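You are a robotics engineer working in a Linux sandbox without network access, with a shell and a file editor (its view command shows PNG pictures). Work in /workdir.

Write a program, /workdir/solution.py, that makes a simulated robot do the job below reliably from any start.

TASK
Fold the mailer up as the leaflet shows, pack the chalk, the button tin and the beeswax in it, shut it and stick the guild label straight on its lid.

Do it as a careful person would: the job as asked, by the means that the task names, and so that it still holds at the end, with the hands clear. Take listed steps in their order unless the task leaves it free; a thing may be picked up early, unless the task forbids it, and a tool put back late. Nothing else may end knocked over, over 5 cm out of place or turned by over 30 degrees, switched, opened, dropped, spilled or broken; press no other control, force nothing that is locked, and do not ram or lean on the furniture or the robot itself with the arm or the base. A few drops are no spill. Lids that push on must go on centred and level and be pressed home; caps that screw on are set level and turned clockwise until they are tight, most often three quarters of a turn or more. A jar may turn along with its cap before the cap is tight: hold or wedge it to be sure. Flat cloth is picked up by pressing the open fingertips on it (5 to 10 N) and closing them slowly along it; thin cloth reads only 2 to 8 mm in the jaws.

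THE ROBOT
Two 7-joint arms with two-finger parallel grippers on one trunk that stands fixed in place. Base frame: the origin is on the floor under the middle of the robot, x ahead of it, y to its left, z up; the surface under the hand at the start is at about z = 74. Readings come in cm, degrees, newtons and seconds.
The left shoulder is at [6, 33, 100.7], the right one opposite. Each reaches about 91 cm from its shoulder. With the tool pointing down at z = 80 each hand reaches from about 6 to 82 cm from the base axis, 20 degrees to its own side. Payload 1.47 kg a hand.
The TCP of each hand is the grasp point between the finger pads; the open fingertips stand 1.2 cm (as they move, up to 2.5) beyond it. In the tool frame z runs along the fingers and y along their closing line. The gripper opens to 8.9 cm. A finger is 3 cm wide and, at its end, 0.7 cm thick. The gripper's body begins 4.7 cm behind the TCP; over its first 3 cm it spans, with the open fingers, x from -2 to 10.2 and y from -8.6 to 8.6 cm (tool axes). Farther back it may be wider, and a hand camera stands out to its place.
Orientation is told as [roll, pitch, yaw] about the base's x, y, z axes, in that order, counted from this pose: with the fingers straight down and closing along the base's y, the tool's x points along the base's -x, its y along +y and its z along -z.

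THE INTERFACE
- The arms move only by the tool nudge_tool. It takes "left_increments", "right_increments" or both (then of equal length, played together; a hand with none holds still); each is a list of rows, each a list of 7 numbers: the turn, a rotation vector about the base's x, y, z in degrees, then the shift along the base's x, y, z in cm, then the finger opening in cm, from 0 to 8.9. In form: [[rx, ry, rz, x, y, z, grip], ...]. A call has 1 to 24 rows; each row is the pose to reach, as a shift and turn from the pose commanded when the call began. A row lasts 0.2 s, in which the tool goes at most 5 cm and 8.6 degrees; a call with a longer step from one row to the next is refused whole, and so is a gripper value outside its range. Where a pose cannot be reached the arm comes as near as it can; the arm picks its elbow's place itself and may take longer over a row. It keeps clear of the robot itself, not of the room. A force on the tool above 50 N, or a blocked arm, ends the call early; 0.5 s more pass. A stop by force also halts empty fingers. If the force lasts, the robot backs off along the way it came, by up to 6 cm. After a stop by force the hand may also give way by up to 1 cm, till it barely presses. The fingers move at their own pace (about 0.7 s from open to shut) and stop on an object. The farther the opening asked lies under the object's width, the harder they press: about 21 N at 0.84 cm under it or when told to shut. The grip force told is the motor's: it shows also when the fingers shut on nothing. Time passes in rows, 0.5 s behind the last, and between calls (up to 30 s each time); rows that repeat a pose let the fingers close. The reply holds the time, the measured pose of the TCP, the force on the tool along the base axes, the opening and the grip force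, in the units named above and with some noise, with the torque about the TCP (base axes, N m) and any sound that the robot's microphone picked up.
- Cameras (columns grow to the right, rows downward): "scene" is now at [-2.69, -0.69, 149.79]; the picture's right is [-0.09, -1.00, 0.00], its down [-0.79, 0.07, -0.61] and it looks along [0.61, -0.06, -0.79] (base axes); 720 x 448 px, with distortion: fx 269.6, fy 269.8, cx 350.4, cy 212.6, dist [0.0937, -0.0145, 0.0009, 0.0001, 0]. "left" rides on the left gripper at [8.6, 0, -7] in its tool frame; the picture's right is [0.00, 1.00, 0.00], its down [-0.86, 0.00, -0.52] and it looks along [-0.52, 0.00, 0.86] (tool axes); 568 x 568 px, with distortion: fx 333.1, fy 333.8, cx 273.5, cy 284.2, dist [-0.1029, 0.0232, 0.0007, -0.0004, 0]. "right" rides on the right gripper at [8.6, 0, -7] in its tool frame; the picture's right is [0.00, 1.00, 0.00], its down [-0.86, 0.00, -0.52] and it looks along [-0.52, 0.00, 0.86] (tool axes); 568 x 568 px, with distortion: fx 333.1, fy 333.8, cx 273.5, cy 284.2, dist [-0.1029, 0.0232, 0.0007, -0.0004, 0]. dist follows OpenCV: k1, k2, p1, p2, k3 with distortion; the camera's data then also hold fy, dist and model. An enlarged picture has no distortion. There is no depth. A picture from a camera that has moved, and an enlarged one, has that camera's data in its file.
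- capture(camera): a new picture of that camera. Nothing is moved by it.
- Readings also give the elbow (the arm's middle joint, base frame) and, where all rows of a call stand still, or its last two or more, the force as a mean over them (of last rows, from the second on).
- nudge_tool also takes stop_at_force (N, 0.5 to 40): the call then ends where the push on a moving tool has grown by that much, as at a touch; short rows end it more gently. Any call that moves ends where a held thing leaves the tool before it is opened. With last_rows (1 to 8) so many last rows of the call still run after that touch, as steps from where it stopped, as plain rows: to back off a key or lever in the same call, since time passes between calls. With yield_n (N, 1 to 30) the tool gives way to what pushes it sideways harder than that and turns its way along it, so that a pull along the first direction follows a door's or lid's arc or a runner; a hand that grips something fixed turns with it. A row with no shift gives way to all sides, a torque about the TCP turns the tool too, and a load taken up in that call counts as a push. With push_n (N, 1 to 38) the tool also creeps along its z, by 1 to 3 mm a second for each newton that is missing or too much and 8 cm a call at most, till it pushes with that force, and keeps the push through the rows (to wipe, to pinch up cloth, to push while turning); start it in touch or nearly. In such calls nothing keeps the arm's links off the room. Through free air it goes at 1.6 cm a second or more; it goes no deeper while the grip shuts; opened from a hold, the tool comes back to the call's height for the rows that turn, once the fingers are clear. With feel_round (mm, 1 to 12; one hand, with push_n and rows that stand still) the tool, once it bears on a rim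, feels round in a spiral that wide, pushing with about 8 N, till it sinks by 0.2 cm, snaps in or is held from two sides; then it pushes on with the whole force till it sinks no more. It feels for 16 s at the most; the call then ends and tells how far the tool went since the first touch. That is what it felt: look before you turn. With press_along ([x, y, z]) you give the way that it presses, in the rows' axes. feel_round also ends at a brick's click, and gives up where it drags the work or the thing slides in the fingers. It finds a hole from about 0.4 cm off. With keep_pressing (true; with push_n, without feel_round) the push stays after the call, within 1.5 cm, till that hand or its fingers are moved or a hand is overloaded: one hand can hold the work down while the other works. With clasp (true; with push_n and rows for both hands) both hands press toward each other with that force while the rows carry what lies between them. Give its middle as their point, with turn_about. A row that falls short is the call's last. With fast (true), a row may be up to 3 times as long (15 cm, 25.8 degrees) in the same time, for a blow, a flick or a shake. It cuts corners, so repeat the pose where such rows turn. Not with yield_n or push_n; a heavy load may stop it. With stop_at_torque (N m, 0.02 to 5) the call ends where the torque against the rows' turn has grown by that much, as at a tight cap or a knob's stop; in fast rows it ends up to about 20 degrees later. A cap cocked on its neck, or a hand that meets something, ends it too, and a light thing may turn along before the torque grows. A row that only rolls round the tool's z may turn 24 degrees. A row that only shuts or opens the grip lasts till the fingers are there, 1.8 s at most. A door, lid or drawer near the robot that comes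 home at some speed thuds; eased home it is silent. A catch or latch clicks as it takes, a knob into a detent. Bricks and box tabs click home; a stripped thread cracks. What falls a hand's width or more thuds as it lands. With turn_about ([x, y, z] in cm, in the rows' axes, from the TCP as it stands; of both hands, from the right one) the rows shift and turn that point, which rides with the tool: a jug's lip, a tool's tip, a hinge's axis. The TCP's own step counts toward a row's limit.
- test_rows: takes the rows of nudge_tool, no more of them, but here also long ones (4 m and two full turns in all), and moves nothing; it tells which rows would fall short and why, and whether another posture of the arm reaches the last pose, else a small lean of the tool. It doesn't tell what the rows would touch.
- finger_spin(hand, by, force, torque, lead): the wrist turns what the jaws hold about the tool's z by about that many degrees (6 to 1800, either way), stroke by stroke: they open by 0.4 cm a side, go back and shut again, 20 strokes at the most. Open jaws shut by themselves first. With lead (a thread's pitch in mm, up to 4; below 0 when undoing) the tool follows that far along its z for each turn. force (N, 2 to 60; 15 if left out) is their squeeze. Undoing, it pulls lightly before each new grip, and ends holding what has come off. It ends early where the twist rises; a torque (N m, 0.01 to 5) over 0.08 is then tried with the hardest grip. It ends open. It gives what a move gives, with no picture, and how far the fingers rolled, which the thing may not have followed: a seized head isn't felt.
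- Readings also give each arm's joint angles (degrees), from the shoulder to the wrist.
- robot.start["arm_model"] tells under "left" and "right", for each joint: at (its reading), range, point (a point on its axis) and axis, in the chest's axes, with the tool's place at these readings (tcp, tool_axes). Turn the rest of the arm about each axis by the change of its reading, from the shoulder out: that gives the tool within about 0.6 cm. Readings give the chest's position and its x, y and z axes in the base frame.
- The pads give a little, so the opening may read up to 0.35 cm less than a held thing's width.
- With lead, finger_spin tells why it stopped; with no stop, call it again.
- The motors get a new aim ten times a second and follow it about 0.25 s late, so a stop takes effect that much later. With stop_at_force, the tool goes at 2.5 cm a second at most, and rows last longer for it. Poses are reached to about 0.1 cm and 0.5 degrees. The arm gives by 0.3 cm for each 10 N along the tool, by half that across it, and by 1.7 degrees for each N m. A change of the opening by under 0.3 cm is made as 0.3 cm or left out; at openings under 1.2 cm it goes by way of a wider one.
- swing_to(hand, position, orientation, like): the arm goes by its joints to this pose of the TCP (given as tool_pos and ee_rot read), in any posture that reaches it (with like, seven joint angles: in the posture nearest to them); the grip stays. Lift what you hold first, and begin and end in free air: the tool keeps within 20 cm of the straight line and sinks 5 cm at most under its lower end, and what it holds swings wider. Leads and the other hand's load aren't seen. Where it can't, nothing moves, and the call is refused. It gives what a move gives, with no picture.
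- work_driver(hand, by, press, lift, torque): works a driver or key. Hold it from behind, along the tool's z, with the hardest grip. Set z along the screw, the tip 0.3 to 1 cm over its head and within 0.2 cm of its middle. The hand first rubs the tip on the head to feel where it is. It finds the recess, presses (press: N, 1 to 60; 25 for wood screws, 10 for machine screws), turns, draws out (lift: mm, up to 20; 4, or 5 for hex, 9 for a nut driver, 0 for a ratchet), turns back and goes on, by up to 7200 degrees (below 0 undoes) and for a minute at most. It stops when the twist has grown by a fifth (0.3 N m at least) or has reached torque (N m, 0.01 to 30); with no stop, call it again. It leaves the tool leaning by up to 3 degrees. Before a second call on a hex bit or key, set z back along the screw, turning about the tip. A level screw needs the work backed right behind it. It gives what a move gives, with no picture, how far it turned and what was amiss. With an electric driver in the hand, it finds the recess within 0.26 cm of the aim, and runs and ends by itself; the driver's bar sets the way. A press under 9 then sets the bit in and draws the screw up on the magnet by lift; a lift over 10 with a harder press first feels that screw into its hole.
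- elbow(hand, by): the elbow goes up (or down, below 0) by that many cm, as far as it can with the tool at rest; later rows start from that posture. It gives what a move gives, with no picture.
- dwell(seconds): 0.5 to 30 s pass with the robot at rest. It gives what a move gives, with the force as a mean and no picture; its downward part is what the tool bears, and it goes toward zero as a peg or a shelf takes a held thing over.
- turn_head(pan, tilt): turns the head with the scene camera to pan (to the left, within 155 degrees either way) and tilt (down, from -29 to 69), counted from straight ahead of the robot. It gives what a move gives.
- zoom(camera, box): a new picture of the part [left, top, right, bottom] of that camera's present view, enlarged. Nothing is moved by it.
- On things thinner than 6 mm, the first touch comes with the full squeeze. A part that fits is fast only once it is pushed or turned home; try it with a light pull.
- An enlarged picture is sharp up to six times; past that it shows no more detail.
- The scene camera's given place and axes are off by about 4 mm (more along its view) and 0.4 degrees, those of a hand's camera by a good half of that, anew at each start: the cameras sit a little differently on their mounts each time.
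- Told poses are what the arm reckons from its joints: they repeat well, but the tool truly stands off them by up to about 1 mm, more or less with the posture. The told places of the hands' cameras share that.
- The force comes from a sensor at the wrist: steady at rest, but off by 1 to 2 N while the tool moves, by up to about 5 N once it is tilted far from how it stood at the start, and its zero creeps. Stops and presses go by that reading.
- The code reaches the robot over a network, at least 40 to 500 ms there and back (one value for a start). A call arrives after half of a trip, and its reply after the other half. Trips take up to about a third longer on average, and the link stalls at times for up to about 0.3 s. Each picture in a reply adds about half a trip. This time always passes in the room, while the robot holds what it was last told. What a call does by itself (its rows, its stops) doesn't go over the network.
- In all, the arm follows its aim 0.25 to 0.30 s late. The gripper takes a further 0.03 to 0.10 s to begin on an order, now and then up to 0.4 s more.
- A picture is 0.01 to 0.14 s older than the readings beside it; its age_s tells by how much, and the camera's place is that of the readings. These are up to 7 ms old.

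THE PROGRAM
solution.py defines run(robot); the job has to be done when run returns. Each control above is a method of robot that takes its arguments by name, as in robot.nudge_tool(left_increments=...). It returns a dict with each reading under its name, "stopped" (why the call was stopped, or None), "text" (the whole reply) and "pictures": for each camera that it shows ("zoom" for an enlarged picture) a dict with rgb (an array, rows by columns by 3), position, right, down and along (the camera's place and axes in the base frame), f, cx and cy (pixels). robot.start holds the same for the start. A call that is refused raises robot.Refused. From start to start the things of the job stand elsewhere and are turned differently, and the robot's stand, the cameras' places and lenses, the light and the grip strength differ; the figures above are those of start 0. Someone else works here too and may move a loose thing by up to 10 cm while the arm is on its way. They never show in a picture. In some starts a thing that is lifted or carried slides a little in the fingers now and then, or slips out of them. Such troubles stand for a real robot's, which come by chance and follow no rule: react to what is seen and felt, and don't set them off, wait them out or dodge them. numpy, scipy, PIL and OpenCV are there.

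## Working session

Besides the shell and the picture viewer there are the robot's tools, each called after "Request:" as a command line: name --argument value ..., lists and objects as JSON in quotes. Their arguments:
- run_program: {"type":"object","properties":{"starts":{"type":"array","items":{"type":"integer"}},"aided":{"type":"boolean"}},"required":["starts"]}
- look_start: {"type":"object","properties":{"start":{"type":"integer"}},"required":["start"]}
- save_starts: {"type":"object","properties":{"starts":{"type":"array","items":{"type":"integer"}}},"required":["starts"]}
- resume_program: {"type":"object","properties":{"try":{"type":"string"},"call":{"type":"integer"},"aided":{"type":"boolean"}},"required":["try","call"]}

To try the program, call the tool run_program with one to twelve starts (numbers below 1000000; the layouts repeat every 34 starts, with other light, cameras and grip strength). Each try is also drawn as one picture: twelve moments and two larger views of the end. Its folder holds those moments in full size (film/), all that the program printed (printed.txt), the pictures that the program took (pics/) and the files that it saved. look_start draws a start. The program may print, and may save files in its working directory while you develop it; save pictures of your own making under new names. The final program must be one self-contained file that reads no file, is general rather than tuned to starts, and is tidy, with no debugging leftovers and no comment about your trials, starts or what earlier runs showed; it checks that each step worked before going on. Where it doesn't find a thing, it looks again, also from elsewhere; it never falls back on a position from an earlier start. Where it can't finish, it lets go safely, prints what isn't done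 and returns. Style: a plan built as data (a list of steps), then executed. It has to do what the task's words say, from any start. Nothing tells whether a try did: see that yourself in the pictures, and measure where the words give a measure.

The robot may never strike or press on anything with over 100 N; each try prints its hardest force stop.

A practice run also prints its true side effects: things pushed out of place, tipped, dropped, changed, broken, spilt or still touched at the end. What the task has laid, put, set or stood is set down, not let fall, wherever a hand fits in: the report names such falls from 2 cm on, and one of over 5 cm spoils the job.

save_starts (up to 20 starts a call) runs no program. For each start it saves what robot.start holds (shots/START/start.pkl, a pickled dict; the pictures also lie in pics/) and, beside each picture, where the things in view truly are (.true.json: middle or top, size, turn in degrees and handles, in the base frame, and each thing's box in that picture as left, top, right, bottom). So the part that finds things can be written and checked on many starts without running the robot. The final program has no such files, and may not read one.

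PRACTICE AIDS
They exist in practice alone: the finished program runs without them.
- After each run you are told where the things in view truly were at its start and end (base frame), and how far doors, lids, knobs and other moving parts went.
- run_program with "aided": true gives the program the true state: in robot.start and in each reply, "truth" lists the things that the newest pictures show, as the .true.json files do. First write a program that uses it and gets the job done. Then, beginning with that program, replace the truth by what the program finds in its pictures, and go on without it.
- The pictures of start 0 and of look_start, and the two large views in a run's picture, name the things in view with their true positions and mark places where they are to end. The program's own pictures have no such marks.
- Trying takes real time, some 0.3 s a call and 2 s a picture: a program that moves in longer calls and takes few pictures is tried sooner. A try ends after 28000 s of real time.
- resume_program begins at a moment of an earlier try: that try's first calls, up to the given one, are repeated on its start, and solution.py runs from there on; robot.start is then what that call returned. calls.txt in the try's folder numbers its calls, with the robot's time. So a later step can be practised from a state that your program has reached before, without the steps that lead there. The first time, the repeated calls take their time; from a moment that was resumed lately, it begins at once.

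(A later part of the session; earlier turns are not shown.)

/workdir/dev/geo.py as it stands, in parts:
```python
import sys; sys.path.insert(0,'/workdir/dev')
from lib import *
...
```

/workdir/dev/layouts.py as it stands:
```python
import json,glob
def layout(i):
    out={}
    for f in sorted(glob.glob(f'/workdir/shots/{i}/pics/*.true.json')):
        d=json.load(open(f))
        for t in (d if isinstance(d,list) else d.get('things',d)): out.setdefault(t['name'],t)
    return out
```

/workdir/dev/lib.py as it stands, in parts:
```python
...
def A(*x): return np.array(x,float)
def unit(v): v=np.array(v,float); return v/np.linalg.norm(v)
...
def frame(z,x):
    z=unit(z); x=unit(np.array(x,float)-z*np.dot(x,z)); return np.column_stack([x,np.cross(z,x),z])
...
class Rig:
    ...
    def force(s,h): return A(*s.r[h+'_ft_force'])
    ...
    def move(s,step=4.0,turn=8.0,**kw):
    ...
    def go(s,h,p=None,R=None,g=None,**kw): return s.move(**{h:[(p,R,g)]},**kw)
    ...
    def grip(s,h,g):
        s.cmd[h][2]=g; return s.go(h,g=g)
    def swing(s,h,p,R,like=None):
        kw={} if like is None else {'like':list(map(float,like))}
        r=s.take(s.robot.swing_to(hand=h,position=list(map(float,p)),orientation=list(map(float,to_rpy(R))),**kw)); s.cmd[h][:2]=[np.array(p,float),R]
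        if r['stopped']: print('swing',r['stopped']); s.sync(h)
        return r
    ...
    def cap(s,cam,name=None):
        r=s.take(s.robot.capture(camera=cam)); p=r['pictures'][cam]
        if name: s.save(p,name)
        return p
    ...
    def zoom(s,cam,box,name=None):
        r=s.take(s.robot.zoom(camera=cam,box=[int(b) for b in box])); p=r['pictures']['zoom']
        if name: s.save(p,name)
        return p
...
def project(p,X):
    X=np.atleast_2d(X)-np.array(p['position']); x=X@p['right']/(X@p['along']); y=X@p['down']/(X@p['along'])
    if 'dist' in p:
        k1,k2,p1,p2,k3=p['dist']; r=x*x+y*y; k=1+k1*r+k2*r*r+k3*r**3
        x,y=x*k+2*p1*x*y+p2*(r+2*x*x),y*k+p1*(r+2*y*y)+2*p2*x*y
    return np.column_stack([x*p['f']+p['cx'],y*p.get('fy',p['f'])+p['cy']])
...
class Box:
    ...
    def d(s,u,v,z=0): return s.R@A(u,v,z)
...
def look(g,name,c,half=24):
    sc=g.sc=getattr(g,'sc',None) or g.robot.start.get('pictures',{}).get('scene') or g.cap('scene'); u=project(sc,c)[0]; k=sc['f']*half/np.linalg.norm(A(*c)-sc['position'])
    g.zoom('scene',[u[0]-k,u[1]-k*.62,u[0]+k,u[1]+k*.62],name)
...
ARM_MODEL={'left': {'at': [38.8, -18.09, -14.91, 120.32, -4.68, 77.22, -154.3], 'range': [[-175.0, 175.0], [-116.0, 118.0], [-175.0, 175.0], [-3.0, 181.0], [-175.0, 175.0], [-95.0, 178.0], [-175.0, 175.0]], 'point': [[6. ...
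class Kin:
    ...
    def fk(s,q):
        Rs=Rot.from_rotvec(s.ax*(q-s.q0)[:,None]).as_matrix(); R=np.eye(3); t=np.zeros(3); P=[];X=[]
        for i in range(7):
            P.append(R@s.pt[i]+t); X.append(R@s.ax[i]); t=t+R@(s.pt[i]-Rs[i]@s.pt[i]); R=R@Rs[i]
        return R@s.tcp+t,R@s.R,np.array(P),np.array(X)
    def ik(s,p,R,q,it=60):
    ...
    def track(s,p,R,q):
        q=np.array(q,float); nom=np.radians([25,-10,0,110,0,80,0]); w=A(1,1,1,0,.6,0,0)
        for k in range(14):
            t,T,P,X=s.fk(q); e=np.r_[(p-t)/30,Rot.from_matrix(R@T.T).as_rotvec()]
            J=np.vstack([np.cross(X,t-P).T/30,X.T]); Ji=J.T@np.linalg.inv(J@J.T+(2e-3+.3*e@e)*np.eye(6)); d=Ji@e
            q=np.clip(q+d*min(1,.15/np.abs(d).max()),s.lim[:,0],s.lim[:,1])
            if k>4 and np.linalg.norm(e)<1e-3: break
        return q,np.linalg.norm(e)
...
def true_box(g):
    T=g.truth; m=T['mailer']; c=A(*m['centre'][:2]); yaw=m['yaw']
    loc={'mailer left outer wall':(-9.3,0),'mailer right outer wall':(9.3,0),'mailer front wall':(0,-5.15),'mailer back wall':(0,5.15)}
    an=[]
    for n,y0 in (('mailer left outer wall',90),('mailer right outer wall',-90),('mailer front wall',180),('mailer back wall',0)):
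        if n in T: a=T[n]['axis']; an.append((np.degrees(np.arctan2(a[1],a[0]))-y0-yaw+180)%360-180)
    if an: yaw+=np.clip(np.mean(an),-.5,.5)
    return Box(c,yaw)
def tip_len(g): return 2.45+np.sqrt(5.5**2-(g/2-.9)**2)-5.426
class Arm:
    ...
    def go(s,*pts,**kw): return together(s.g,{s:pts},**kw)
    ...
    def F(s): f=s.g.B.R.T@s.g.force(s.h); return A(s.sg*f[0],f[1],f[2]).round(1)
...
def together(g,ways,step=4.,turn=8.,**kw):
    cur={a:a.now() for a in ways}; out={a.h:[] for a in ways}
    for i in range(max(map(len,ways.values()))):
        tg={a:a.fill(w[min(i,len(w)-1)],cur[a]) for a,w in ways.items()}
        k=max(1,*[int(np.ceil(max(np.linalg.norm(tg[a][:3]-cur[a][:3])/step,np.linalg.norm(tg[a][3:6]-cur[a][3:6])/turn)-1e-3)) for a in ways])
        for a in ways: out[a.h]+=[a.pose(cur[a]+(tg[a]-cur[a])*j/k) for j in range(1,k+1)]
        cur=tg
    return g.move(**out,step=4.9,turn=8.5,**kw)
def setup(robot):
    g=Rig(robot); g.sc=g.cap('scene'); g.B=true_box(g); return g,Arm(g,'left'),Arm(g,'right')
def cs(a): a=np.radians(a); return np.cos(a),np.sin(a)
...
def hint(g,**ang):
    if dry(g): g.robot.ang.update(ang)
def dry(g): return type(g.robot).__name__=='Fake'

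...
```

```bash
cd /workdir; cat >> dev/lib.py <<'EOF'
def postures(k,p,R,near=None):
    out=[]
    for j1,j2,j3 in ((0,0,0),(30,10,20),(-20,10,40),(30,10,-30),(50,20,10)):
        for j5,j6 in ((0,60),(0,-50),(110,60),(-110,60),(100,-50),(-100,-50)):
            q,e=k.ik(np.array(p,float),R,np.radians([j1,j2,j3,135,j5,j6,0]))
            if e>3e-3: continue
            m=np.degrees(np.minimum(q-k.lim[:,0],k.lim[:,1]-q)); P=k.fk(q)[2]; q=np.degrees(q)
            out.append((np.maximum(0,35-m).sum()-P[3,2]*2+(0 if near is None else .15*np.abs(q-near).sum()),q))
    return sorted(out,key=lambda x:x[0])
def fly(g,h,p,R,near=None):
    c,q=postures(g.kin[h],p,R,near)[0]; print('   fly',h,np.round(g.r[h+'_joint angles']),q.round()); return g.swing(h,p,R,q)
def aim(eye,target,right):
    al=unit(A(*target)-eye); C=frame(al,right); T=np.column_stack([[0,1,0],[-.857,0,-.515],[-.515,0,.857]]); R=C@T.T
    return A(*eye)-R@A(8.6,0,-7),R
def peek(g,h,c,name,half=9):
    p=g.r['pictures'].get(h) if False else g.cap(h); u=project(p,c)[0]; k=p['f']*half/np.linalg.norm(A(*c)-p['position'])
    g.zoom(h,np.clip([u[0]-k,u[1]-k*.7,u[0]+k,u[1]+k*.7],0,567),name)
EOF
cat > dev/e19.py <<'EOF'
def edge(F,v,z,pitch,G,side=-1,u=0):
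    R=F.R@frame(A(0,cs(pitch)[0],-cs(pitch)[1]),(side,0,0)); return F(u,v,z)-R[:,2]*tip_len(G),R,G
def run(robot):
    g,L,R=setup(robot); t=g.truth.get('guild label',dict(centre=[55.4,-39.6,81.6],yaw=-74)); c=A(*t['centre']); F=Box(c,t['yaw'])
    if dry(g): hint(g,fw=90,bw=90,row=90,rwt=90,riw=90,rfe=90,rbe=90,low=90,lwt=90,liw=90,lfe=90,lbe=90,lid=90,tuck=90,llw=90,rlw=90); together(g,{L:[(20,-8,14)],R:[(18,0,20,0,0,90,5)]})
    else: g.B=Box((46.1,1.6),-89.4)
    def lab(tag): print(tag,g.force('right'),g.r['right_width'],g.r['right_grasp_force'],g.truth.get('guild label'))
    L.go((20,-8,26)); g.grip('left',8.9); fly(g,'left',*aim(F(-26,-1,12),F(0,-1,8),F.d(0,1,0)))
    g.grip('right',3); fly(g,'right',*edge(F,-8,16,30,3,1)[:2]); g.move(right=[edge(F,-6,7.6,30,3,1),edge(F,-1.9,7.6,30,3,1)],step=2); peek(g,'left',c,'a0'); lab('at')
    g.move(right=[edge(F,-1.9,7.6,30,G,1) for G in (2,1,0,0,0)]); peek(g,'left',c,'a1'); lab('shut')
    g.move(right=[edge(F,-1.8,8.6,30,0,1)],step=.3); peek(g,'left',c,'a2'); lab('1')
    g.move(right=[edge(F,-1.5,10,30,0,1)],step=.3); peek(g,'left',c,'a3'); lab('2.4')
    g.move(right=[edge(F,-1.5,12,30,0,1)],step=.4); peek(g,'left',c,'a4'); lab('4.4')
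    g.move(right=[edge(F,-2,15,30,0,1)],step=.6); peek(g,'left',c+A(0,0,4),'a5'); lab('7.4'); look(g,'a6',c+A(0,0,4),12); g.cap('right','a7')
    print(g.r['right_joint angles'])
EOF
dev/mk dev/steps.py dev/e19.py; dev/dry 46 1.7 -90
```

```text
ok
   fly left [  71.  -38.  -41.  134.  -24.   78. -138.] [53. 38.  1. 92. 83. 16. 83.]
    #6 t=11 hh(-3.7, 'wrist', 'cam')
   fly right [-82.  20. 111. 124. -21.  65. -51.] [ -3. -21. -21. 160. 108.  30. -50.]
at [0. 0. 0.] 3.0 0 None
shut [0. 0. 0.] 0.0 0 None
1 [0. 0. 0.] 0.0 0 None
2.4 [0. 0. 0.] 0.0 0 None
4.4 [0. 0. 0.] 0.0 0 None
7.4 [0. 0. 0.] 0.0 0 None
[np.float64(1.0), np.float64(-9.0), np.float64(-19.0), np.float64(151.0), np.float64(120.0), np.float64(31.0), np.float64(-55.0)]
time 32 calls 27
```

```bash
cd /workdir; python3 - <<'EOF'
s=open('dev/e19.py').read()
s=s.replace("""    L.go((20,-8,26)); g.grip('left',8.9); fly(g,'left',*aim(F(-26,-1,12),F(0,-1,8),F.d(0,1,0)))
    g.grip('right',3); fly(g,'right',*edge(F,-8,16,30,3,1)[:2]); g.move""","""    g.grip('right',3); fly(g,'right',*edge(F,-8,18,30,3,1)[:2])
    L.go((20,-8,26)); g.grip('left',8.9); fly(g,'left',*aim(F(-26,1,13),F(0,-1,8),F.d(0,1,0)))
    g.move""")
open('dev/e19.py','w').write(s)
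EOF
dev/mk dev/steps.py dev/e19.py; dev/dry 46 1.7 -90
```

```text
ok
   fly right [-82.  20. 111. 124. -21.  65. -51.] [ -4.   5. -45. 158. -75. -57. 111.]
   fly left [  71.  -38.  -41.  134.  -24.   78. -138.] [51. 38. -1. 90. 73. 23. 90.]
at [0. 0. 0.] 3.0 0 None
shut [0. 0. 0.] 0.0 0 None
1 [0. 0. 0.] 0.0 0 None
2.4 [0. 0. 0.] 0.0 0 None
4.4 [0. 0. 0.] 0.0 0 None
7.4 [0. 0. 0.] 0.0 0 None
[np.float64(-2.0), np.float64(18.0), np.float64(-36.0), np.float64(152.0), np.float64(-60.0), np.float64(-61.0), np.float64(109.0)]
time 33 calls 27
```

Request:
resume_program --try "042_start36" --call 186 --aided true

```text
start 36: the program ran to its end; ended at 378 s after 26 calls; force stops 0; side effects: swap label is still touched; picture: runs/044_start36/film.png
truly, at the start (base frame, cm): mailer middle [52.9, 1.6, 74.1], turned -90.0 degrees; chalk middle [74.9, 25.7, 74.8], turned -118.0 degrees; mailer inside top [53.3, 1.6, 74.3], turned -90.0 degrees; button tin middle [59.6, 41.2, 74.8], turned 105.0 degrees; beeswax middle [65.1, 22.5, 74.8], turned -157.0 degrees; guild label middle [55.4, -39.6, 81.6], turned -74.0 degrees; mailer right front ear middle [44.7, -9.6, 74.1], turned to -0.0 degrees (shut 90.0, open 0.0); mailer right outer wall middle [52.8, -10.8, 74.1], turned to -0.0 degrees (shut 90.0, open 0.0); mailer right wall top middle [52.7, -14.2, 74.1], turned to -0.0 degrees (shut 90.0, open 0.0); mailer right inner wall middle [52.7, -17.5, 74.1], turned to -0.0 degrees (shut 90.0, open 0.0); mailer front wall middle [44.7, 1.6, 74.1], turned to 0.0 degrees (shut 90.0, open 0.0); mailer right back ear middle [60.8, -9.7, 74.1], turned to 0.0 degrees (shut 90.0, open 0.0); mailer left inner wall middle [53.0, 20.7, 74.1], turned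 to -0.0 degrees (shut 90.0, open 0.0); mailer left wall top middle [53.0, 17.4, 74.1], turned to -0.0 degrees (shut 90.0, open 0.0); mailer left front ear middle [44.9, 12.9, 74.1], turned to -0.0 degrees (shut 90.0, open 0.0); mailer back wall middle [61.1, 1.5, 74.1], turned to -0.0 degrees (shut 90.0, open 0.0)
truly, at the end (base frame, cm): button tin middle [59.6, 41.2, 74.8], turned 105.0 degrees; beeswax middle [65.1, 22.5, 74.8], turned -157.0 degrees; guild label middle [55.1, -39.7, 88.2], turned -74.0 degrees; label feeder middle [55.5, -39.3, 77.7], turned -74.0 degrees; mailer right wall top middle [46.2, -7.4, 80.3], turned to 90.0 degrees (shut 90.0, open 0.0); mailer right outer wall middle [46.2, -7.7, 77.2], turned to 89.5 degrees (shut 90.0, open 0.0); mailer right inner wall middle [46.2, -7.0, 77.3], turned to 89.3 degrees (shut 90.0, open 0.0); mailer lid middle [46.1, 1.6, 80.1], turned to 90.8 degrees (shut 90.0, open 0.0); mailer front wall middle [40.9, 1.6, 77.2], turned to 89.2 degrees (shut 90.0, open 0.0); mailer left wall top middle [46.0, 10.7, 80.2], turned to 92.9 degrees (shut 90.0, open 0.0); mailer left inner wall middle [46.0, 10.3, 77.2], turned to 86.4 degrees (shut 90.0, open 0.0); mailer left outer wall middle [46.0, 11.0, 77.2], turned to 89.6 degrees (shut 90.0, open 0.0)
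truly, parts that move: mailer right front ear turns from 90 (shut) to 0 (open) degrees: -0 at the start, -0 to 89.4 on the way, 89.4 at the end; mailer right outer wall turns from 90 (shut) to 0 (open) degrees: -0 at the start, -0 to 89.5 on the way, 89.5 at the end; mailer right wall top turns from 90 (shut) to 0 (open) degrees: -0 at the start, -0 to 90 on the way, 90 at the end; mailer right inner wall turns from 90 (shut) to 0 (open) degrees: -0 at the start, -0 to 89.3 on the way, 89.3 at the end; mailer front wall turns from 90 (shut) to 0 (open) degrees: 0 at the start, 0 to 89.2 on the way, 89.2 at the end; mailer right back ear turns from 90 (shut) to 0 (open) degrees: 0 at the start, 0 to 0 on the way, 0 at the end; mailer left inner wall turns from 90 (shut) to 0 (open) degrees: -0 at the start, -0 to 86.4 on the way, 86.4 at the end; mailer left wall top turns from 90 (shut) to 0 (open) degrees: -0 at the start, -0 to 92.9 on the way, 92.9 at the end
   fly right [  9.  -6.  13. 124.   2.  62. -69.] [ -4.   5. -45. 158. -76. -57. 111.]
   fly left [  45.  -58.  -13.  162.  -40.   52. -125.] [51. 38. -1. 90. 73. 23. 90.]
at [1.1 1.4 0.2] 2.96 0.0 {'name': 'guild label', 'centre': [55.4, -39.6, 81.6], 'size': [8.5, 6.0, 0.0], 'yaw': -74.0, 'tilt': 0, 'foot_top_z': [81.5, 81.6]}
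shut [1.1 3.  5.7] 0.04 23.4 {'name': 'guild label', 'centre': [55.5, -39.6, 82.0], 'size': [8.5, 6.0, 0.0], 'yaw': -74.0, 'tilt': 0, 'foot_top_z': [81.5, 82.5]}
1 [  4.9   0.6 -11.1] 0.04 23.9 {'name': 'guild label', 'centre': [55.5, -39.5, 82.1], 'size': [8.5, 6.0, 0.0], 'yaw': -74.0, 'tilt': 0, 'foot_top_z': [81.5, 82.6]}
2.4 [  7.3   2.1 -14.5] 0.04 23.8 {'name': 'guild label', 'centre': [55.9, -39.4, 83.1], 'size': [8.5, 6.0, 0.0], 'yaw': -74.0, 'tilt': 6, 'foot_top_z': [82.3, 83.8]}
4.4 [  3.9   2.6 -12.8] 0.04 23.6 {'name': 'guild label', 'centre': [55.6, -39.3, 84.9], 'size': [8.5, 6.0, 0.0], 'yaw': -74.0, 'tilt': 18, 'foot_top_z': [83.7, 86.1]}
7.4 [1.4 1.3 0. ] 0.04 24.6 {'name': 'guild label', 'centre': [55.1, -39.7, 88.2], 'size': [8.5, 6.0, 0.0], 'yaw': -74.0, 'tilt': 25, 'foot_top_z': [86.8, 89.6]}
[-4.2, 16.8, -33.1, 152.3, -60.5, -59.9, 108.8]
```

```bash
cd /workdir; dev/sheet 044 4 440 'a?'
```

```text
/workdir/runs/044_start36 8
```

View /tmp/s.png

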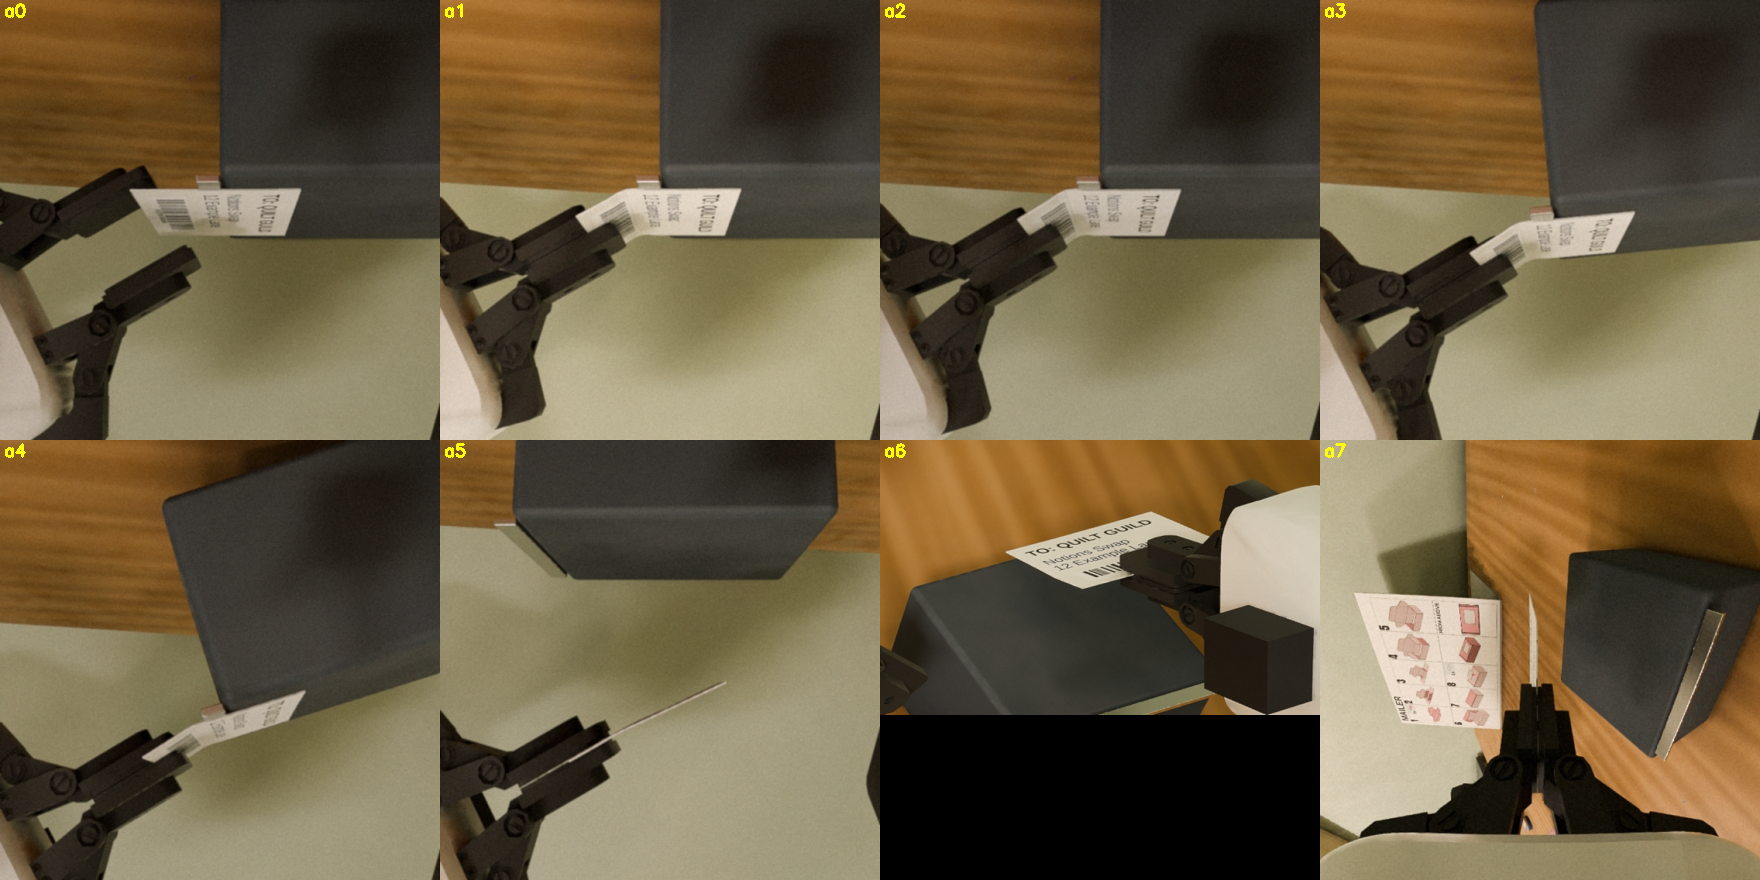

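```bash
cd /workdir; tail -28 runs/044_start36/calls.txt | head -14; cat >> dev/steps.py <<'EOF'
def edge(F,v,z,pitch,G,side=1,u=0):
    R=F.R@frame(A(0,cs(pitch)[0],-cs(pitch)[1]),(side,0,0)); return F(u,v,z)-R[:,2]*tip_len(G),R,G
EOF
cat > dev/e20.py <<'EOF'
def run(robot):
    g,L,R=setup(robot); c=A(55.4,-39.6,81.6); F=Box(c,-74); g.B=Box((46.1,1.6),-89.4); g.carry=True
    def lab(tag): t=g.truth.get('guild label',{}); print(tag,(F.R.T@g.force('right')).round(1),g.r['right_width'],t.get('centre'),t.get('yaw'),t.get('tilt'),g.truth.get('label feeder',{}).get('centre'))
    lab('free')
    g.move(right=[edge(F,-1.9,7.8,30,G) for G in (2,1,0,0,0)]); peek(g,'left',c,'a1'); lab('shut')
    for i,d in enumerate((.15,.3,.45,.6,.8,1,1.3,1.7,2.2,3,4,5)):
        g.move(right=[edge(F,-1.9-d,7.8,30,0)],step=.2); lab(f'{d}')
        if i%3==2: peek(g,'left',c,f'b{i:02d}')
    g.move(right=[edge(F,-9,15,30,0)],step=1); lab('up'); look(g,'c',F(0,-6,15),12)
EOF
dev/mk dev/steps.py dev/e20.py
```

```text
185 349.8 s capture
186 350.0 s zoom
187 350.2 s capture
188 351.6 s nudge_tool
189 356.3 s swing_to
190 357.8 s nudge_tool
191 359.0 s nudge_tool
192 364.3 s swing_to
193 366.7 s nudge_tool
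194 366.8 s capture
195 367.0 s zoom
196 369.4 s nudge_tool
197 369.5 s capture
198 369.7 s zoom
ok
```

Request:
resume_program --try "044_start36" --call 193 --aided true

```text
start 36: the program ran to its end; ended at 387 s after 26 calls; force stops 0; side effects: swap label is still touched; picture: runs/045_start36/film.png
truly, at the start (base frame, cm): mailer middle [52.9, 1.6, 74.1], turned -90.0 degrees; chalk middle [74.9, 25.7, 74.8], turned -118.0 degrees; mailer inside top [53.3, 1.6, 74.3], turned -90.0 degrees; button tin middle [59.6, 41.2, 74.8], turned 105.0 degrees; beeswax middle [65.1, 22.5, 74.8], turned -157.0 degrees; guild label middle [55.4, -39.6, 81.6], turned -74.0 degrees; mailer right front ear middle [44.7, -9.6, 74.1], turned to -0.0 degrees (shut 90.0, open 0.0); mailer right outer wall middle [52.8, -10.8, 74.1], turned to -0.0 degrees (shut 90.0, open 0.0); mailer right wall top middle [52.7, -14.2, 74.1], turned to -0.0 degrees (shut 90.0, open 0.0); mailer right inner wall middle [52.7, -17.5, 74.1], turned to -0.0 degrees (shut 90.0, open 0.0); mailer front wall middle [44.7, 1.6, 74.1], turned to 0.0 degrees (shut 90.0, open 0.0); mailer right back ear middle [60.8, -9.7, 74.1], turned to 0.0 degrees (shut 90.0, open 0.0); mailer left inner wall middle [53.0, 20.7, 74.1], turned to -0.0 degrees (shut 90.0, open 0.0); mailer left wall top middle [53.0, 17.4, 74.1], turned to -0.0 degrees (shut 90.0, open 0.0); mailer left front ear middle [44.9, 12.9, 74.1], turned to -0.0 degrees (shut 90.0, open 0.0); mailer back wall middle [61.1, 1.5, 74.1], turned to -0.0 degrees (shut 90.0, open 0.0)
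truly, at the end (base frame, cm): chalk middle [74.9, 25.7, 74.8], turned -118.0 degrees; beeswax middle [65.1, 22.5, 74.8], turned -157.0 degrees; guild label middle [48.7, -41.5, 88.3], turned -75.0 degrees; label feeder middle [51.0, -40.7, 77.7], turned -75.0 degrees; mailer right wall top middle [46.2, -7.4, 80.3], turned to 90.0 degrees (shut 90.0, open 0.0); mailer right outer wall middle [46.2, -7.7, 77.2], turned to 89.5 degrees (shut 90.0, open 0.0); mailer right inner wall middle [46.2, -7.0, 77.3], turned to 89.3 degrees (shut 90.0, open 0.0); mailer lid middle [46.1, 1.6, 80.1], turned to 90.8 degrees (shut 90.0, open 0.0); mailer front wall middle [40.9, 1.6, 77.2], turned to 89.2 degrees (shut 90.0, open 0.0); mailer left wall top middle [46.0, 10.7, 80.2], turned to 92.9 degrees (shut 90.0, open 0.0); mailer left inner wall middle [46.0, 10.3, 77.2], turned to 86.4 degrees (shut 90.0, open 0.0); mailer left outer wall middle [46.0, 11.0, 77.2], turned to 89.6 degrees (shut 90.0, open 0.0)
truly, parts that move: mailer right front ear turns from 90 (shut) to 0 (open) degrees: -0 at the start, -0 to -0 on the way, -0 at the end; mailer right outer wall turns from 90 (shut) to 0 (open) degrees: -0 at the start, -0 to 89.5 on the way, 89.5 at the end; mailer right wall top turns from 90 (shut) to 0 (open) degrees: -0 at the start, -0 to 90 on the way, 90 at the end; mailer right inner wall turns from 90 (shut) to 0 (open) degrees: -0 at the start, -0 to 89.3 on the way, 89.3 at the end; mailer front wall turns from 90 (shut) to 0 (open) degrees: 0 at the start, 0 to 89.2 on the way, 89.2 at the end; mailer right back ear turns from 90 (shut) to 0 (open) degrees: 0 at the start, 0 to 0 on the way, 0 at the end; mailer left inner wall turns from 90 (shut) to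 0 (open) degrees: -0 at the start, -0 to 86.4 on the way, 86.4 at the end; mailer left wall top turns from 90 (shut) to 0 (open) degrees: -0 at the start, -0 to 92.9 on the way, 92.9 at the end
free [-1.   1.4  0.2] 2.96 [55.4, -39.6, 81.6] -74.0 0 [60.5, -38.1, 77.7]
shut [-1.2  0.4  5.3] 0.04 [55.5, -39.6, 82.0] -74.0 0 [60.5, -38.1, 77.7]
0.15 [-0.5  3.2  5.2] 0.04 [55.5, -39.6, 82.0] -74.0 0 [60.5, -38.1, 77.7]
0.3 [0.7 6.8 3.6] 0.04 [55.5, -39.6, 82.0] -74.0 0 [60.5, -38.1, 77.7]
0.45 [0.1 8.2 3.8] 0.04 [55.5, -39.6, 82.0] -74.0 0 [60.5, -38.1, 77.7]
0.6 [ 1.2 13.6  2.2] 0.04 [55.5, -39.6, 82.0] -74.0 0 [60.5, -38.1, 77.7]
0.8 [ 2.  16.   1.6] 0.04 [55.5, -39.6, 82.0] -74.0 0 [60.5, -38.1, 77.7]
1 [ 1.2 16.8  0.4] 0.04 [55.3, -39.6, 82.0] -74.0 1 [60.4, -38.2, 77.9]
1.3 [ 0.4 16.5  0.3] 0.04 [54.9, -39.7, 81.9] -74.0 4 [60.2, -38.2, 78.1]
1.7 [-1.1 11.   2.6] 0.04 [54.4, -39.8, 82.0] -74.0 0 [59.4, -38.4, 77.7]
2.2 [-0.4 14.4  2.8] 0.04 [54.1, -39.9, 82.0] -74.0 0 [59.1, -38.4, 77.7]
3 [-0.6 15.4  2.5] 0.08 [53.3, -40.1, 82.0] -74.0 1 [58.3, -38.7, 77.8]
4 [-0.6 15.4  2.9] 0.08 [52.4, -40.3, 82.0] -75.0 0 [57.4, -39.0, 77.7]
5 [-2.  10.8  5. ] 0.08 [51.3, -40.7, 82.0] -75.0 0 [56.4, -39.3, 77.7]
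up [-0.9  1.4  0.2] 0.04 [48.7, -41.5, 88.3] -75.0 16 [51.0, -40.7, 77.7]
```

```bash
cd /workdir; python3 - <<'EOF'
import cv2,numpy as np
ims=[]
for f in ('044_start36/a1','044_start36/a2','044_start36/a3','044_start36/a4','045_start36/a1','045_start36/b02','045_start36/b05','045_start36/b11'):
    im=cv2.imread(f'/workdir/runs/{f}.png')[::-1,::-1]; h,w=im.shape[:2]
    im=im[int(h*.3):int(h*.72),int(w*.28):int(w*.9)]; im=cv2.resize(im,(450,305),interpolation=cv2.INTER_CUBIC); ims.append(np.clip(im*1.25,0,255).astype(np.uint8))
cv2.imwrite('/tmp/s.png',np.vstack([np.hstack(ims[:4]),np.hstack(ims[4:])]))
EOF
```

```text
(no output)
```

View /tmp/s.png

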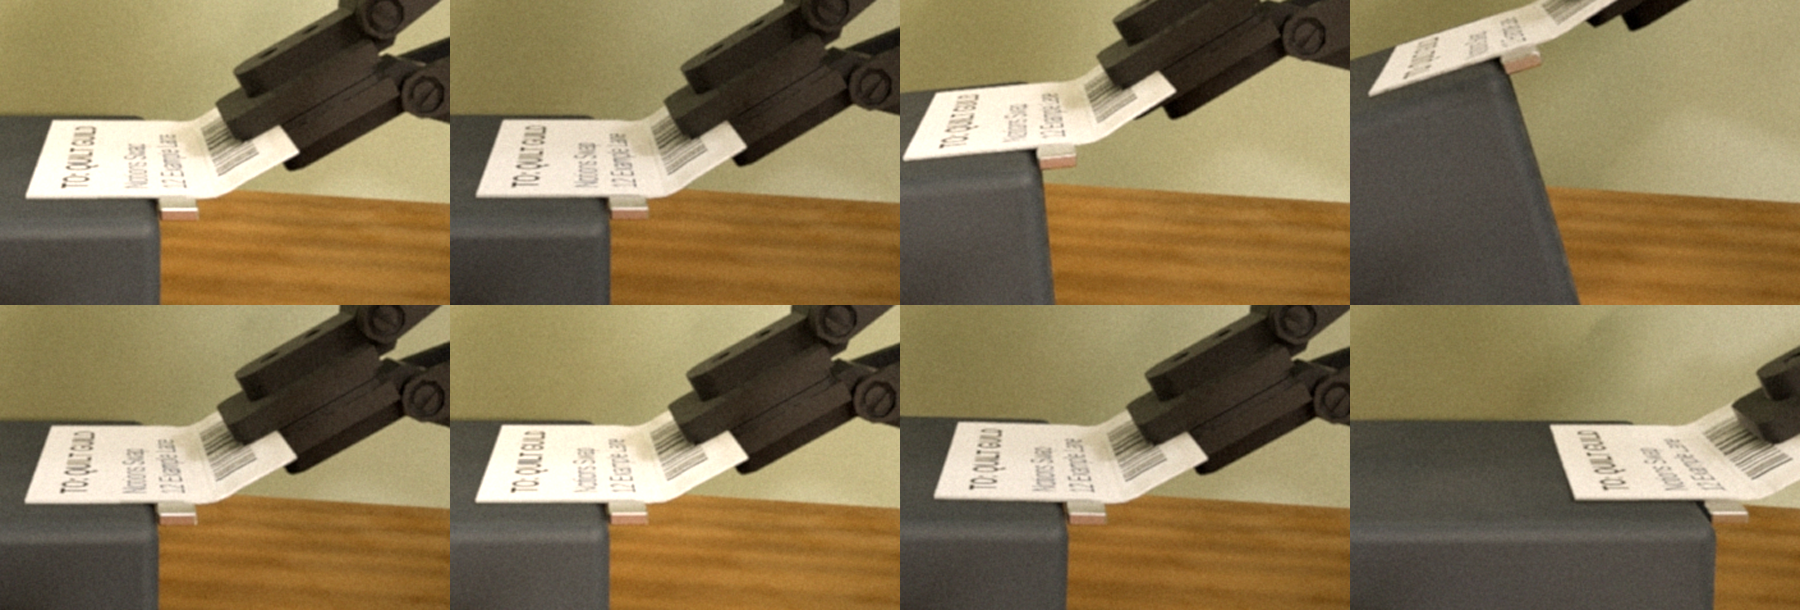

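```bash
cd /workdir; cat > dev/e20.py <<'EOF'
def run(robot):
    g,L,R=setup(robot); c=A(55.4,-39.6,81.6); F=Box(c,-74); g.B=Box((46.1,1.6),-89.4); g.carry=True
    if dry(g): fly(g,'right',*edge(F,-8,18,30,3,1)[:2]); g.move(right=[edge(F,-1.9,7.6,30,3,1)])
    def lab(tag): t=g.truth.get('guild label',{}); print(tag,(F.R.T@g.force('right')).round(1),g.r['right_wrist_torque'],g.r['right_width'],t.get('centre'),t.get('foot_top_z'),t.get('tilt'),g.truth.get('label feeder',{}).get('centre'))
    def at(p,r=.9,G=0,v=-1,z=7.58): return edge(F,v-r*cs(p)[0],z+r*cs(p)[1],p,G)
    lab('free')
    g.move(right=[at(30,G=G) for G in (2,1,0,0,0)]); lab('shut')
    for p in (40,50,60,70,80,90):
        g.move(right=[at(p-5),at(p)]); lab(f'{p}'); g.move(right=[at(p,1.2)]); lab(f'  pull'); g.move(right=[at(p)])
        if p in (50,70,90): peek(g,'left',c,f'b{p:02d}')
    for r in (1.5,2,2.5,3.5,4.5,6): g.move(right=[at(90,r,v=-1+(r-1)*.7)],step=.3); lab(f'r {r}')
    peek(g,'left',c+A(0,0,3),'c'); print(np.round(g.r['right_joint angles']))
EOF
dev/mk dev/steps.py dev/e20.py; dev/dry 46 1.7 -90 | grep -v None
```

```text
ok
   fly right [ -54.   41.   89.  101.  -41.   80. -137.] [ -4.   5. -45. 158. -75. -57. 111.]
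    #16 t=18 rREACH(3.1,) rJOINT(7, 0)
    #17 t=19 rREACH(2.1,) rJOINT(7, 0)
    #18 t=20 rREACH(1.6,) rJOINT(7, 0)
    #21 t=22 rREACH(6.8,) rJOINT(7, 0)
    #22 t=23 rREACH(6.7,) rJOINT(7, 0)
    #23 t=24 rREACH(6.6,) rJOINT(7, 0)
    #24 t=25 rREACH(11.1,) rJOINT(6, 0)
    #25 t=26 rREACH(11.2,) rJOINT(6, 0)
    #26 t=27 rREACH(11.1,) rJOINT(6, 0)
    #29 t=29 rREACH(11.6,) rJOINT(6, 0)
    #30 t=31 rREACH(12.0,) rJOINT(6, 0)
    #31 t=32 rREACH(12.4,) rJOINT(6, 0)
    #32 t=34 rREACH(13.2,) rJOINT(6, 0)
    #33 t=35 rREACH(14.1,) rJOINT(6, 0)
    #34 t=38 rREACH(15.3,) rJOINT(6, 0)
[ 28.  80. -99.  78. -98. -95. 175.]
time 38 calls 36
```

Request:
resume_program --try "044_start36" --call 193 --aided true

```text
start 36: the program crashed; ended at 367 s after 1 calls; force stops 0; side effects: none; picture: runs/046_start36/film.png
truly, at the start (base frame, cm): mailer middle [52.9, 1.6, 74.1], turned -90.0 degrees; chalk middle [74.9, 25.7, 74.8], turned -118.0 degrees; mailer inside top [53.3, 1.6, 74.3], turned -90.0 degrees; button tin middle [59.6, 41.2, 74.8], turned 105.0 degrees; beeswax middle [65.1, 22.5, 74.8], turned -157.0 degrees; guild label middle [55.4, -39.6, 81.6], turned -74.0 degrees; mailer right front ear middle [44.7, -9.6, 74.1], turned to -0.0 degrees (shut 90.0, open 0.0); mailer right outer wall middle [52.8, -10.8, 74.1], turned to -0.0 degrees (shut 90.0, open 0.0); mailer right wall top middle [52.7, -14.2, 74.1], turned to -0.0 degrees (shut 90.0, open 0.0); mailer right inner wall middle [52.7, -17.5, 74.1], turned to -0.0 degrees (shut 90.0, open 0.0); mailer front wall middle [44.7, 1.6, 74.1], turned to 0.0 degrees (shut 90.0, open 0.0); mailer right back ear middle [60.8, -9.7, 74.1], turned to 0.0 degrees (shut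 90.0, open 0.0); mailer left inner wall middle [53.0, 20.7, 74.1], turned to -0.0 degrees (shut 90.0, open 0.0); mailer left wall top middle [53.0, 17.4, 74.1], turned to -0.0 degrees (shut 90.0, open 0.0); mailer left front ear middle [44.9, 12.9, 74.1], turned to -0.0 degrees (shut 90.0, open 0.0); mailer back wall middle [61.1, 1.5, 74.1], turned to -0.0 degrees (shut 90.0, open 0.0)
truly, at the end (base frame, cm): button tin middle [59.6, 41.2, 74.8], turned 105.0 degrees; beeswax middle [65.1, 22.5, 74.8], turned -157.0 degrees; guild label middle [55.4, -39.6, 81.6], turned -74.0 degrees; label feeder middle [60.5, -38.1, 77.7], turned -74.0 degrees; mailer right wall top middle [46.2, -7.4, 80.3], turned to 90.0 degrees (shut 90.0, open 0.0); mailer right outer wall middle [46.2, -7.7, 77.2], turned to 89.5 degrees (shut 90.0, open 0.0); mailer right inner wall middle [46.2, -7.0, 77.3], turned to 89.3 degrees (shut 90.0, open 0.0); mailer lid middle [46.1, 1.6, 80.1], turned to 90.8 degrees (shut 90.0, open 0.0); mailer front wall middle [40.9, 1.6, 77.2], turned to 89.2 degrees (shut 90.0, open 0.0); mailer left wall top middle [46.0, 10.7, 80.2], turned to 92.9 degrees (shut 90.0, open 0.0); mailer left inner wall middle [46.0, 10.3, 77.2], turned to 86.4 degrees (shut 90.0, open 0.0); mailer left outer wall middle [46.0, 11.0, 77.2], turned to 89.6 degrees (shut 90.0, open 0.0)
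truly, parts that move: mailer right front ear turns from 90 (shut) to 0 (open) degrees: -0 at the start, -0 to -0 on the way, -0 at the end; mailer right outer wall turns from 90 (shut) to 0 (open) degrees: -0 at the start, -0 to 89.5 on the way, 89.5 at the end; mailer right wall top turns from 90 (shut) to 0 (open) degrees: -0 at the start, -0 to 90 on the way, 90 at the end; mailer right inner wall turns from 90 (shut) to 0 (open) degrees: -0 at the start, -0 to 89.3 on the way, 89.3 at the end; mailer front wall turns from 90 (shut) to 0 (open) degrees: 0 at the start, 0 to 89.2 on the way, 89.2 at the end; mailer right back ear turns from 90 (shut) to 0 (open) degrees: 0 at the start, 0 to 0 on the way, 0 at the end; mailer left inner wall turns from 90 (shut) to 0 (open) degrees: -0 at the start, -0 to 86.4 on the way, 86.4 at the end; mailer left wall top turns from 90 (shut) to 0 (open) degrees: -0 at the start, -0 to 92.9 on the way, 92.9 at the end
Traceback (most recent call last):
  File "solution.py", line 383, in run
    g,L,R=setup(robot); c=A(55.4,-39.6,81.6); F=Box(c,-74); g.B=Box((46.1,1.6),-89.4); g.carry=True
          ~~~~~^^^^^^^
  File "solution.py", line 205, in setup
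    g=Rig(robot); g.sc=g.cap('scene'); g.B=true_box(g); return g,Arm(g,'left'),Arm(g,'right')
                                           ~~~~~~~~^^^
  File "solution.py", line 169, in true_box
    T=g.truth; m=T['mailer']; c=A(*m['centre'][:2]); yaw=m['yaw']
                 ~^^^^^^^^^^
KeyError: 'mailer'
```

```bash
cd /workdir; cat > /tmp/k.py <<'EOF'
import sys; sys.path.insert(0,'/workdir/dev')
from lib import *
from layouts import layout
exec(open('/workdir/dev/steps.py').read())
k=Kin(ARM_MODEL['right'],A(0,0,100.71))
def trial(F,side,lo,hi):
    best=(-99,)
    for c,q in postures(k,*edge(F,-2,8,lo,0,side)[:2])[:14:2]:
        q0=q; q=np.radians(q); m=99; jm=0
        for p in range(lo,hi+1,5):
            q2,e=k.track(*edge(F,-2,8,p,0,side)[:2],q); jm=max(jm,np.degrees(np.abs(q2-q)).max()); q=q2
            m=min(m,np.degrees(np.minimum(q-k.lim[:,0],k.lim[:,1]-q)).min() if e<5e-3 else -1)
        best=max(best,(min(round(m),30)-jm/100,round(jm),q0.round().astype(int).tolist()))
    return best
for i in (0,1,2,4,8,14,17,18,24,28,33):
    t=layout(i)['guild label']; F=Box(t['centre'],t['yaw'])
    print(i,t['centre'][:2],t['yaw'],*[trial(F,s,35,90) for s in (1,-1)])
EOF
python3 /tmp/k.py | sed 's/np.float64//g'
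```

```text
0 [62.0, -37.9] -72.0 ((29.855344215736014), 14, [26, 16, -39, 137, 126, 38, -52]) ((21.64405058087261), 36, [-34, 29, 8, 141, -50, -45, -83])
1 [56.8, -37.8] -94.0 ((20.89211666218408), 11, [-12, 22, 5, 160, -2, -57, 88]) ((21.58888394246807), 41, [18, 25, -27, 159, -10, -58, -77])
2 [55.4, -39.6] -74.0 ((29.813897335926885), 19, [28, 5, -45, 149, 126, 37, -60]) ((27.764114772844238), 24, [-12, 27, -22, 151, -53, -60, -79])
4 [53.0, -34.1] -89.0 ((13.705312508381928), 29, [10, 21, -16, 167, -9, -63, 95]) ((14.876194935541315), 12, [33, 26, -39, 166, -14, -65, -73])
8 [63.5, -26.7] -126.0 ((14.835777880874925), 16, [60, 46, -30, 110, 109, -34, 50]) ((29.903957435406284), 10, [7, 20, 15, 127, -97, 48, 47])
14 [51.2, -29.5] -96.0 ((13.403046946593122), 60, [1, 22, 19, 167, 27, -65, 87]) ((21.6384107816662), 36, [41, -6, -34, 158, -153, 30, 72])
17 [55.3, -38.9] -55.0 ((29.89384723497615), 11, [18, 12, -44, 143, 99, 53, -53]) ((29.885474660319254), 11, [-21, 34, -20, 132, -82, -63, -70])
18 [58.2, -39.4] -98.0 ((24.599867213701835), 40, [-36, 27, 33, 156, 12, -57, 72]) ((24.58756015298946), 41, [-37, 28, 34, 156, 12, -57, -108])
24 [78.1, -39.1] -82.0 ((29.851782265152433), 15, [26, 41, -36, 104, 130, 29, -30]) ((29.85058295239167), 15, [-17, 43, 1, 110, -39, -31, -71])
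28 [53.4, -38.8] -118.0 ((19.686685731272412), 31, [4, 24, 15, 157, 48, -59, 86]) ((28.770419081578858), 23, [60, 0, -58, 152, -132, 33, 65])
33 [47.6, -47.0] -112.0 ((8.868107923911026), 13, [-36, 22, 23, 172, 12, -68, 83]) ((8.87057014726279), 13, [-24, 20, 11, 172, 10, -67, -92])
```

```bash
cd /workdir; python3 - <<'EOF'
s=open('dev/lib.py').read()
s=s.replace("g=Rig(robot); g.sc=g.cap('scene'); g.B=true_box(g); return","g=Rig(robot); g.sc=g.cap('scene'); g.B=true_box(g) if 'mailer' in g.truth else None; return")
open('dev/lib.py','w').write(s)
s=open('dev/e20.py').read()
s=s.replace("    def lab(tag)","    g.move(right=[edge(F,-6,9,30,3),edge(F,-8,18,30,3)]); g.swing('right',*edge(F,-8,18,30,3)[:2],[28,5,-45,149,126,37,-60]); g.move(right=[edge(F,-6,7.8,30,3),edge(F,-1.9,7.8,30,3)],step=2)\n    def lab(tag)")
open('dev/e20.py','w').write(s)
EOF
dev/mk dev/steps.py dev/e20.py; dev/dry 46 1.7 -90 | grep -v None
```

```text
ok
   fly right [ -54.   41.   89.  101.  -41.   80. -137.] [ -4.   5. -45. 158. -75. -57. 111.]
[ 46.  24. -59. 110.  24.  59.  51.]
time 47 calls 39
```

Request:
resume_program --try "044_start36" --call 193 --aided true

```text
start 36: the program ran to its end; ended at 406 s after 37 calls; force stops 0; side effects: none; picture: runs/047_start36/film.png
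truly, at the start (base frame, cm): mailer middle [52.9, 1.6, 74.1], turned -90.0 degrees; chalk middle [74.9, 25.7, 74.8], turned -118.0 degrees; mailer inside top [53.3, 1.6, 74.3], turned -90.0 degrees; button tin middle [59.6, 41.2, 74.8], turned 105.0 degrees; beeswax middle [65.1, 22.5, 74.8], turned -157.0 degrees; guild label middle [55.4, -39.6, 81.6], turned -74.0 degrees; mailer right front ear middle [44.7, -9.6, 74.1], turned to -0.0 degrees (shut 90.0, open 0.0); mailer right outer wall middle [52.8, -10.8, 74.1], turned to -0.0 degrees (shut 90.0, open 0.0); mailer right wall top middle [52.7, -14.2, 74.1], turned to -0.0 degrees (shut 90.0, open 0.0); mailer right inner wall middle [52.7, -17.5, 74.1], turned to -0.0 degrees (shut 90.0, open 0.0); mailer front wall middle [44.7, 1.6, 74.1], turned to 0.0 degrees (shut 90.0, open 0.0); mailer right back ear middle [60.8, -9.7, 74.1], turned to 0.0 degrees (shut 90.0, open 0.0); mailer left inner wall middle [53.0, 20.7, 74.1], turned to -0.0 degrees (shut 90.0, open 0.0); mailer left wall top middle [53.0, 17.4, 74.1], turned to -0.0 degrees (shut 90.0, open 0.0); mailer left front ear middle [44.9, 12.9, 74.1], turned to -0.0 degrees (shut 90.0, open 0.0); mailer back wall middle [61.1, 1.5, 74.1], turned to -0.0 degrees (shut 90.0, open 0.0)
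truly, at the end (base frame, cm): beeswax middle [65.1, 22.5, 74.8], turned -157.0 degrees; guild label middle [55.5, -39.5, 81.6], turned -74.0 degrees; label feeder middle [60.6, -38.1, 77.7], turned -74.0 degrees; mailer right wall top middle [46.2, -7.4, 80.3], turned to 90.0 degrees (shut 90.0, open 0.0); mailer right outer wall middle [46.2, -7.7, 77.2], turned to 89.5 degrees (shut 90.0, open 0.0); mailer right inner wall middle [46.2, -7.0, 77.3], turned to 89.3 degrees (shut 90.0, open 0.0); mailer lid middle [46.1, 1.6, 80.1], turned to 90.8 degrees (shut 90.0, open 0.0); mailer front wall middle [40.9, 1.6, 77.2], turned to 89.2 degrees (shut 90.0, open 0.0); mailer left wall top middle [46.0, 10.7, 80.2], turned to 92.9 degrees (shut 90.0, open 0.0); mailer left inner wall middle [46.0, 10.3, 77.2], turned to 86.4 degrees (shut 90.0, open 0.0); mailer left outer wall middle [46.0, 11.0, 77.2], turned to 89.6 degrees (shut 90.0, open 0.0)
truly, parts that move: mailer right front ear turns from 90 (shut) to 0 (open) degrees: -0 at the start, -0 to -0 on the way, -0 at the end; mailer right outer wall turns from 90 (shut) to 0 (open) degrees: -0 at the start, -0 to 89.5 on the way, 89.5 at the end; mailer right wall top turns from 90 (shut) to 0 (open) degrees: -0 at the start, -0 to 90 on the way, 90 at the end; mailer right inner wall turns from 90 (shut) to 0 (open) degrees: -0 at the start, -0 to 89.3 on the way, 89.3 at the end; mailer front wall turns from 90 (shut) to 0 (open) degrees: 0 at the start, 0 to 89.2 on the way, 89.2 at the end; mailer right back ear turns from 90 (shut) to 0 (open) degrees: 0 at the start, 0 to 0 on the way, 0 at the end; mailer left inner wall turns from 90 (shut) to 0 (open) degrees: -0 at the start, -0 to 86.4 on the way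, 86.4 at the end; mailer left wall top turns from 90 (shut) to 0 (open) degrees: -0 at the start, -0 to 92.9 on the way, 92.9 at the end
free [-1.   1.4  0.5] [-0.19, 0.07, -0.12] 2.96 [55.4, -39.6, 81.6] [81.5, 81.6] 0 [60.5, -38.1, 77.7]
shut [-2.7 -1.6  0.9] [-0.17, 0.02, -0.22] 0.04 [55.5, -39.5, 82.1] [81.5, 82.6] 0 [60.5, -38.1, 77.7]
40 [-2.  -1.8  1.1] [-0.09, 0.1, 0.08] 0.04 [55.6, -39.5, 82.2] [81.5, 82.9] 0 [60.5, -38.1, 77.7]
  pull [-1.   4.5 -5.4] [-0.2, 0.12, -0.11] 0.04 [55.6, -39.5, 82.2] [81.5, 82.9] 0 [60.5, -38.1, 77.7]
50 [-1.3 -1.6  1.9] [0.1, 0.15, 0.09] 0.04 [55.7, -39.5, 82.3] [81.5, 83.1] 0 [60.5, -38.1, 77.7]
  pull [-0.5  5.1 -5.1] [0.02, 0.08, 0.04] 0.04 [55.7, -39.5, 82.3] [81.5, 83.1] 0 [60.5, -38.1, 77.7]
60 [-1.  -0.5  1.4] [-0.11, 0.1, -0.01] 0.04 [55.8, -39.5, 82.4] [81.5, 83.3] 0 [60.5, -38.1, 77.7]
  pull [-0.2  1.9 -2.8] [-0.14, 0.08, -0.03] 0.04 [55.8, -39.5, 82.4] [81.5, 83.3] 0 [60.5, -38.1, 77.7]
70 [-0.9 -1.5  1.1] [-0.12, 0.1, -0.05] 0.04 [56.0, -39.4, 82.5] [81.5, 83.5] 0 [60.5, -38.1, 77.7]
  pull [ 0.7  2.5 -4. ] [-0.04, 0.07, -0.03] 0.04 [56.0, -39.4, 82.5] [81.5, 83.5] 0 [60.5, -38.1, 77.7]
80 [-0.  -0.4 -0.2] [-0.08, 0.07, -0.05] 0.04 [56.2, -39.4, 82.5] [81.5, 83.6] 0 [60.5, -38.1, 77.7]
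  pull [ 0.4  0.9 -3.3] [0.0, 0.06, -0.03] 0.04 [56.1, -39.4, 82.5] [81.5, 83.6] 0 [60.5, -38.1, 77.7]
90 [ 0.3 -1.6  2.7] [0.02, 0.09, -0.01] 0.04 [56.3, -39.3, 82.6] [81.5, 83.6] 0 [60.5, -38.1, 77.7]
  pull [ 0.8  1.6 -2.9] [0.01, 0.01, 0.01] 0.04 [56.3, -39.3, 82.6] [81.5, 83.6] 0 [60.5, -38.1, 77.7]
r 1.5 [ 0.1 -3.7 -3.7] [-0.09, 0.18, 0.04] 0.04 [56.3, -39.3, 82.6] [81.5, 83.6] 0 [60.5, -38.1, 77.7]
r 2 [-0.1 -6.1 -5.6] [-0.16, 0.23, 0.05] 0.08 [56.4, -39.3, 82.6] [81.6, 83.6] 0 [60.5, -38.1, 77.8]
r 2.5 [ 0.6 -3.1 -7.3] [-0.22, 0.09, 0.02] 0.04 [56.4, -39.3, 82.7] [81.7, 83.7] 1 [60.5, -38.1, 77.8]
r 3.5 [ 0.4 -2.6 -7.1] [-0.05, 0.12, 0.03] 0.04 [57.1, -39.1, 83.5] [82.3, 84.7] 6 [60.9, -38.0, 78.3]
   >> stopped in row 5 (right hand): the held thing left the tool; the commanded 
r 4.5 [0.  0.4 0.5] [-0.01, 0.07, 0.01] 0.0 [55.5, -39.5, 81.6] [81.5, 81.6] 0 [60.6, -38.1, 77.7]
r 6 [ 0.2 -0.1  0.5] [0.02, 0.01, 0.01] 0.0 [55.5, -39.5, 81.6] [81.5, 81.6] 0 [60.6, -38.1, 77.7]
[ 14.  15. -22. 111.   6.  55.  63.]
```

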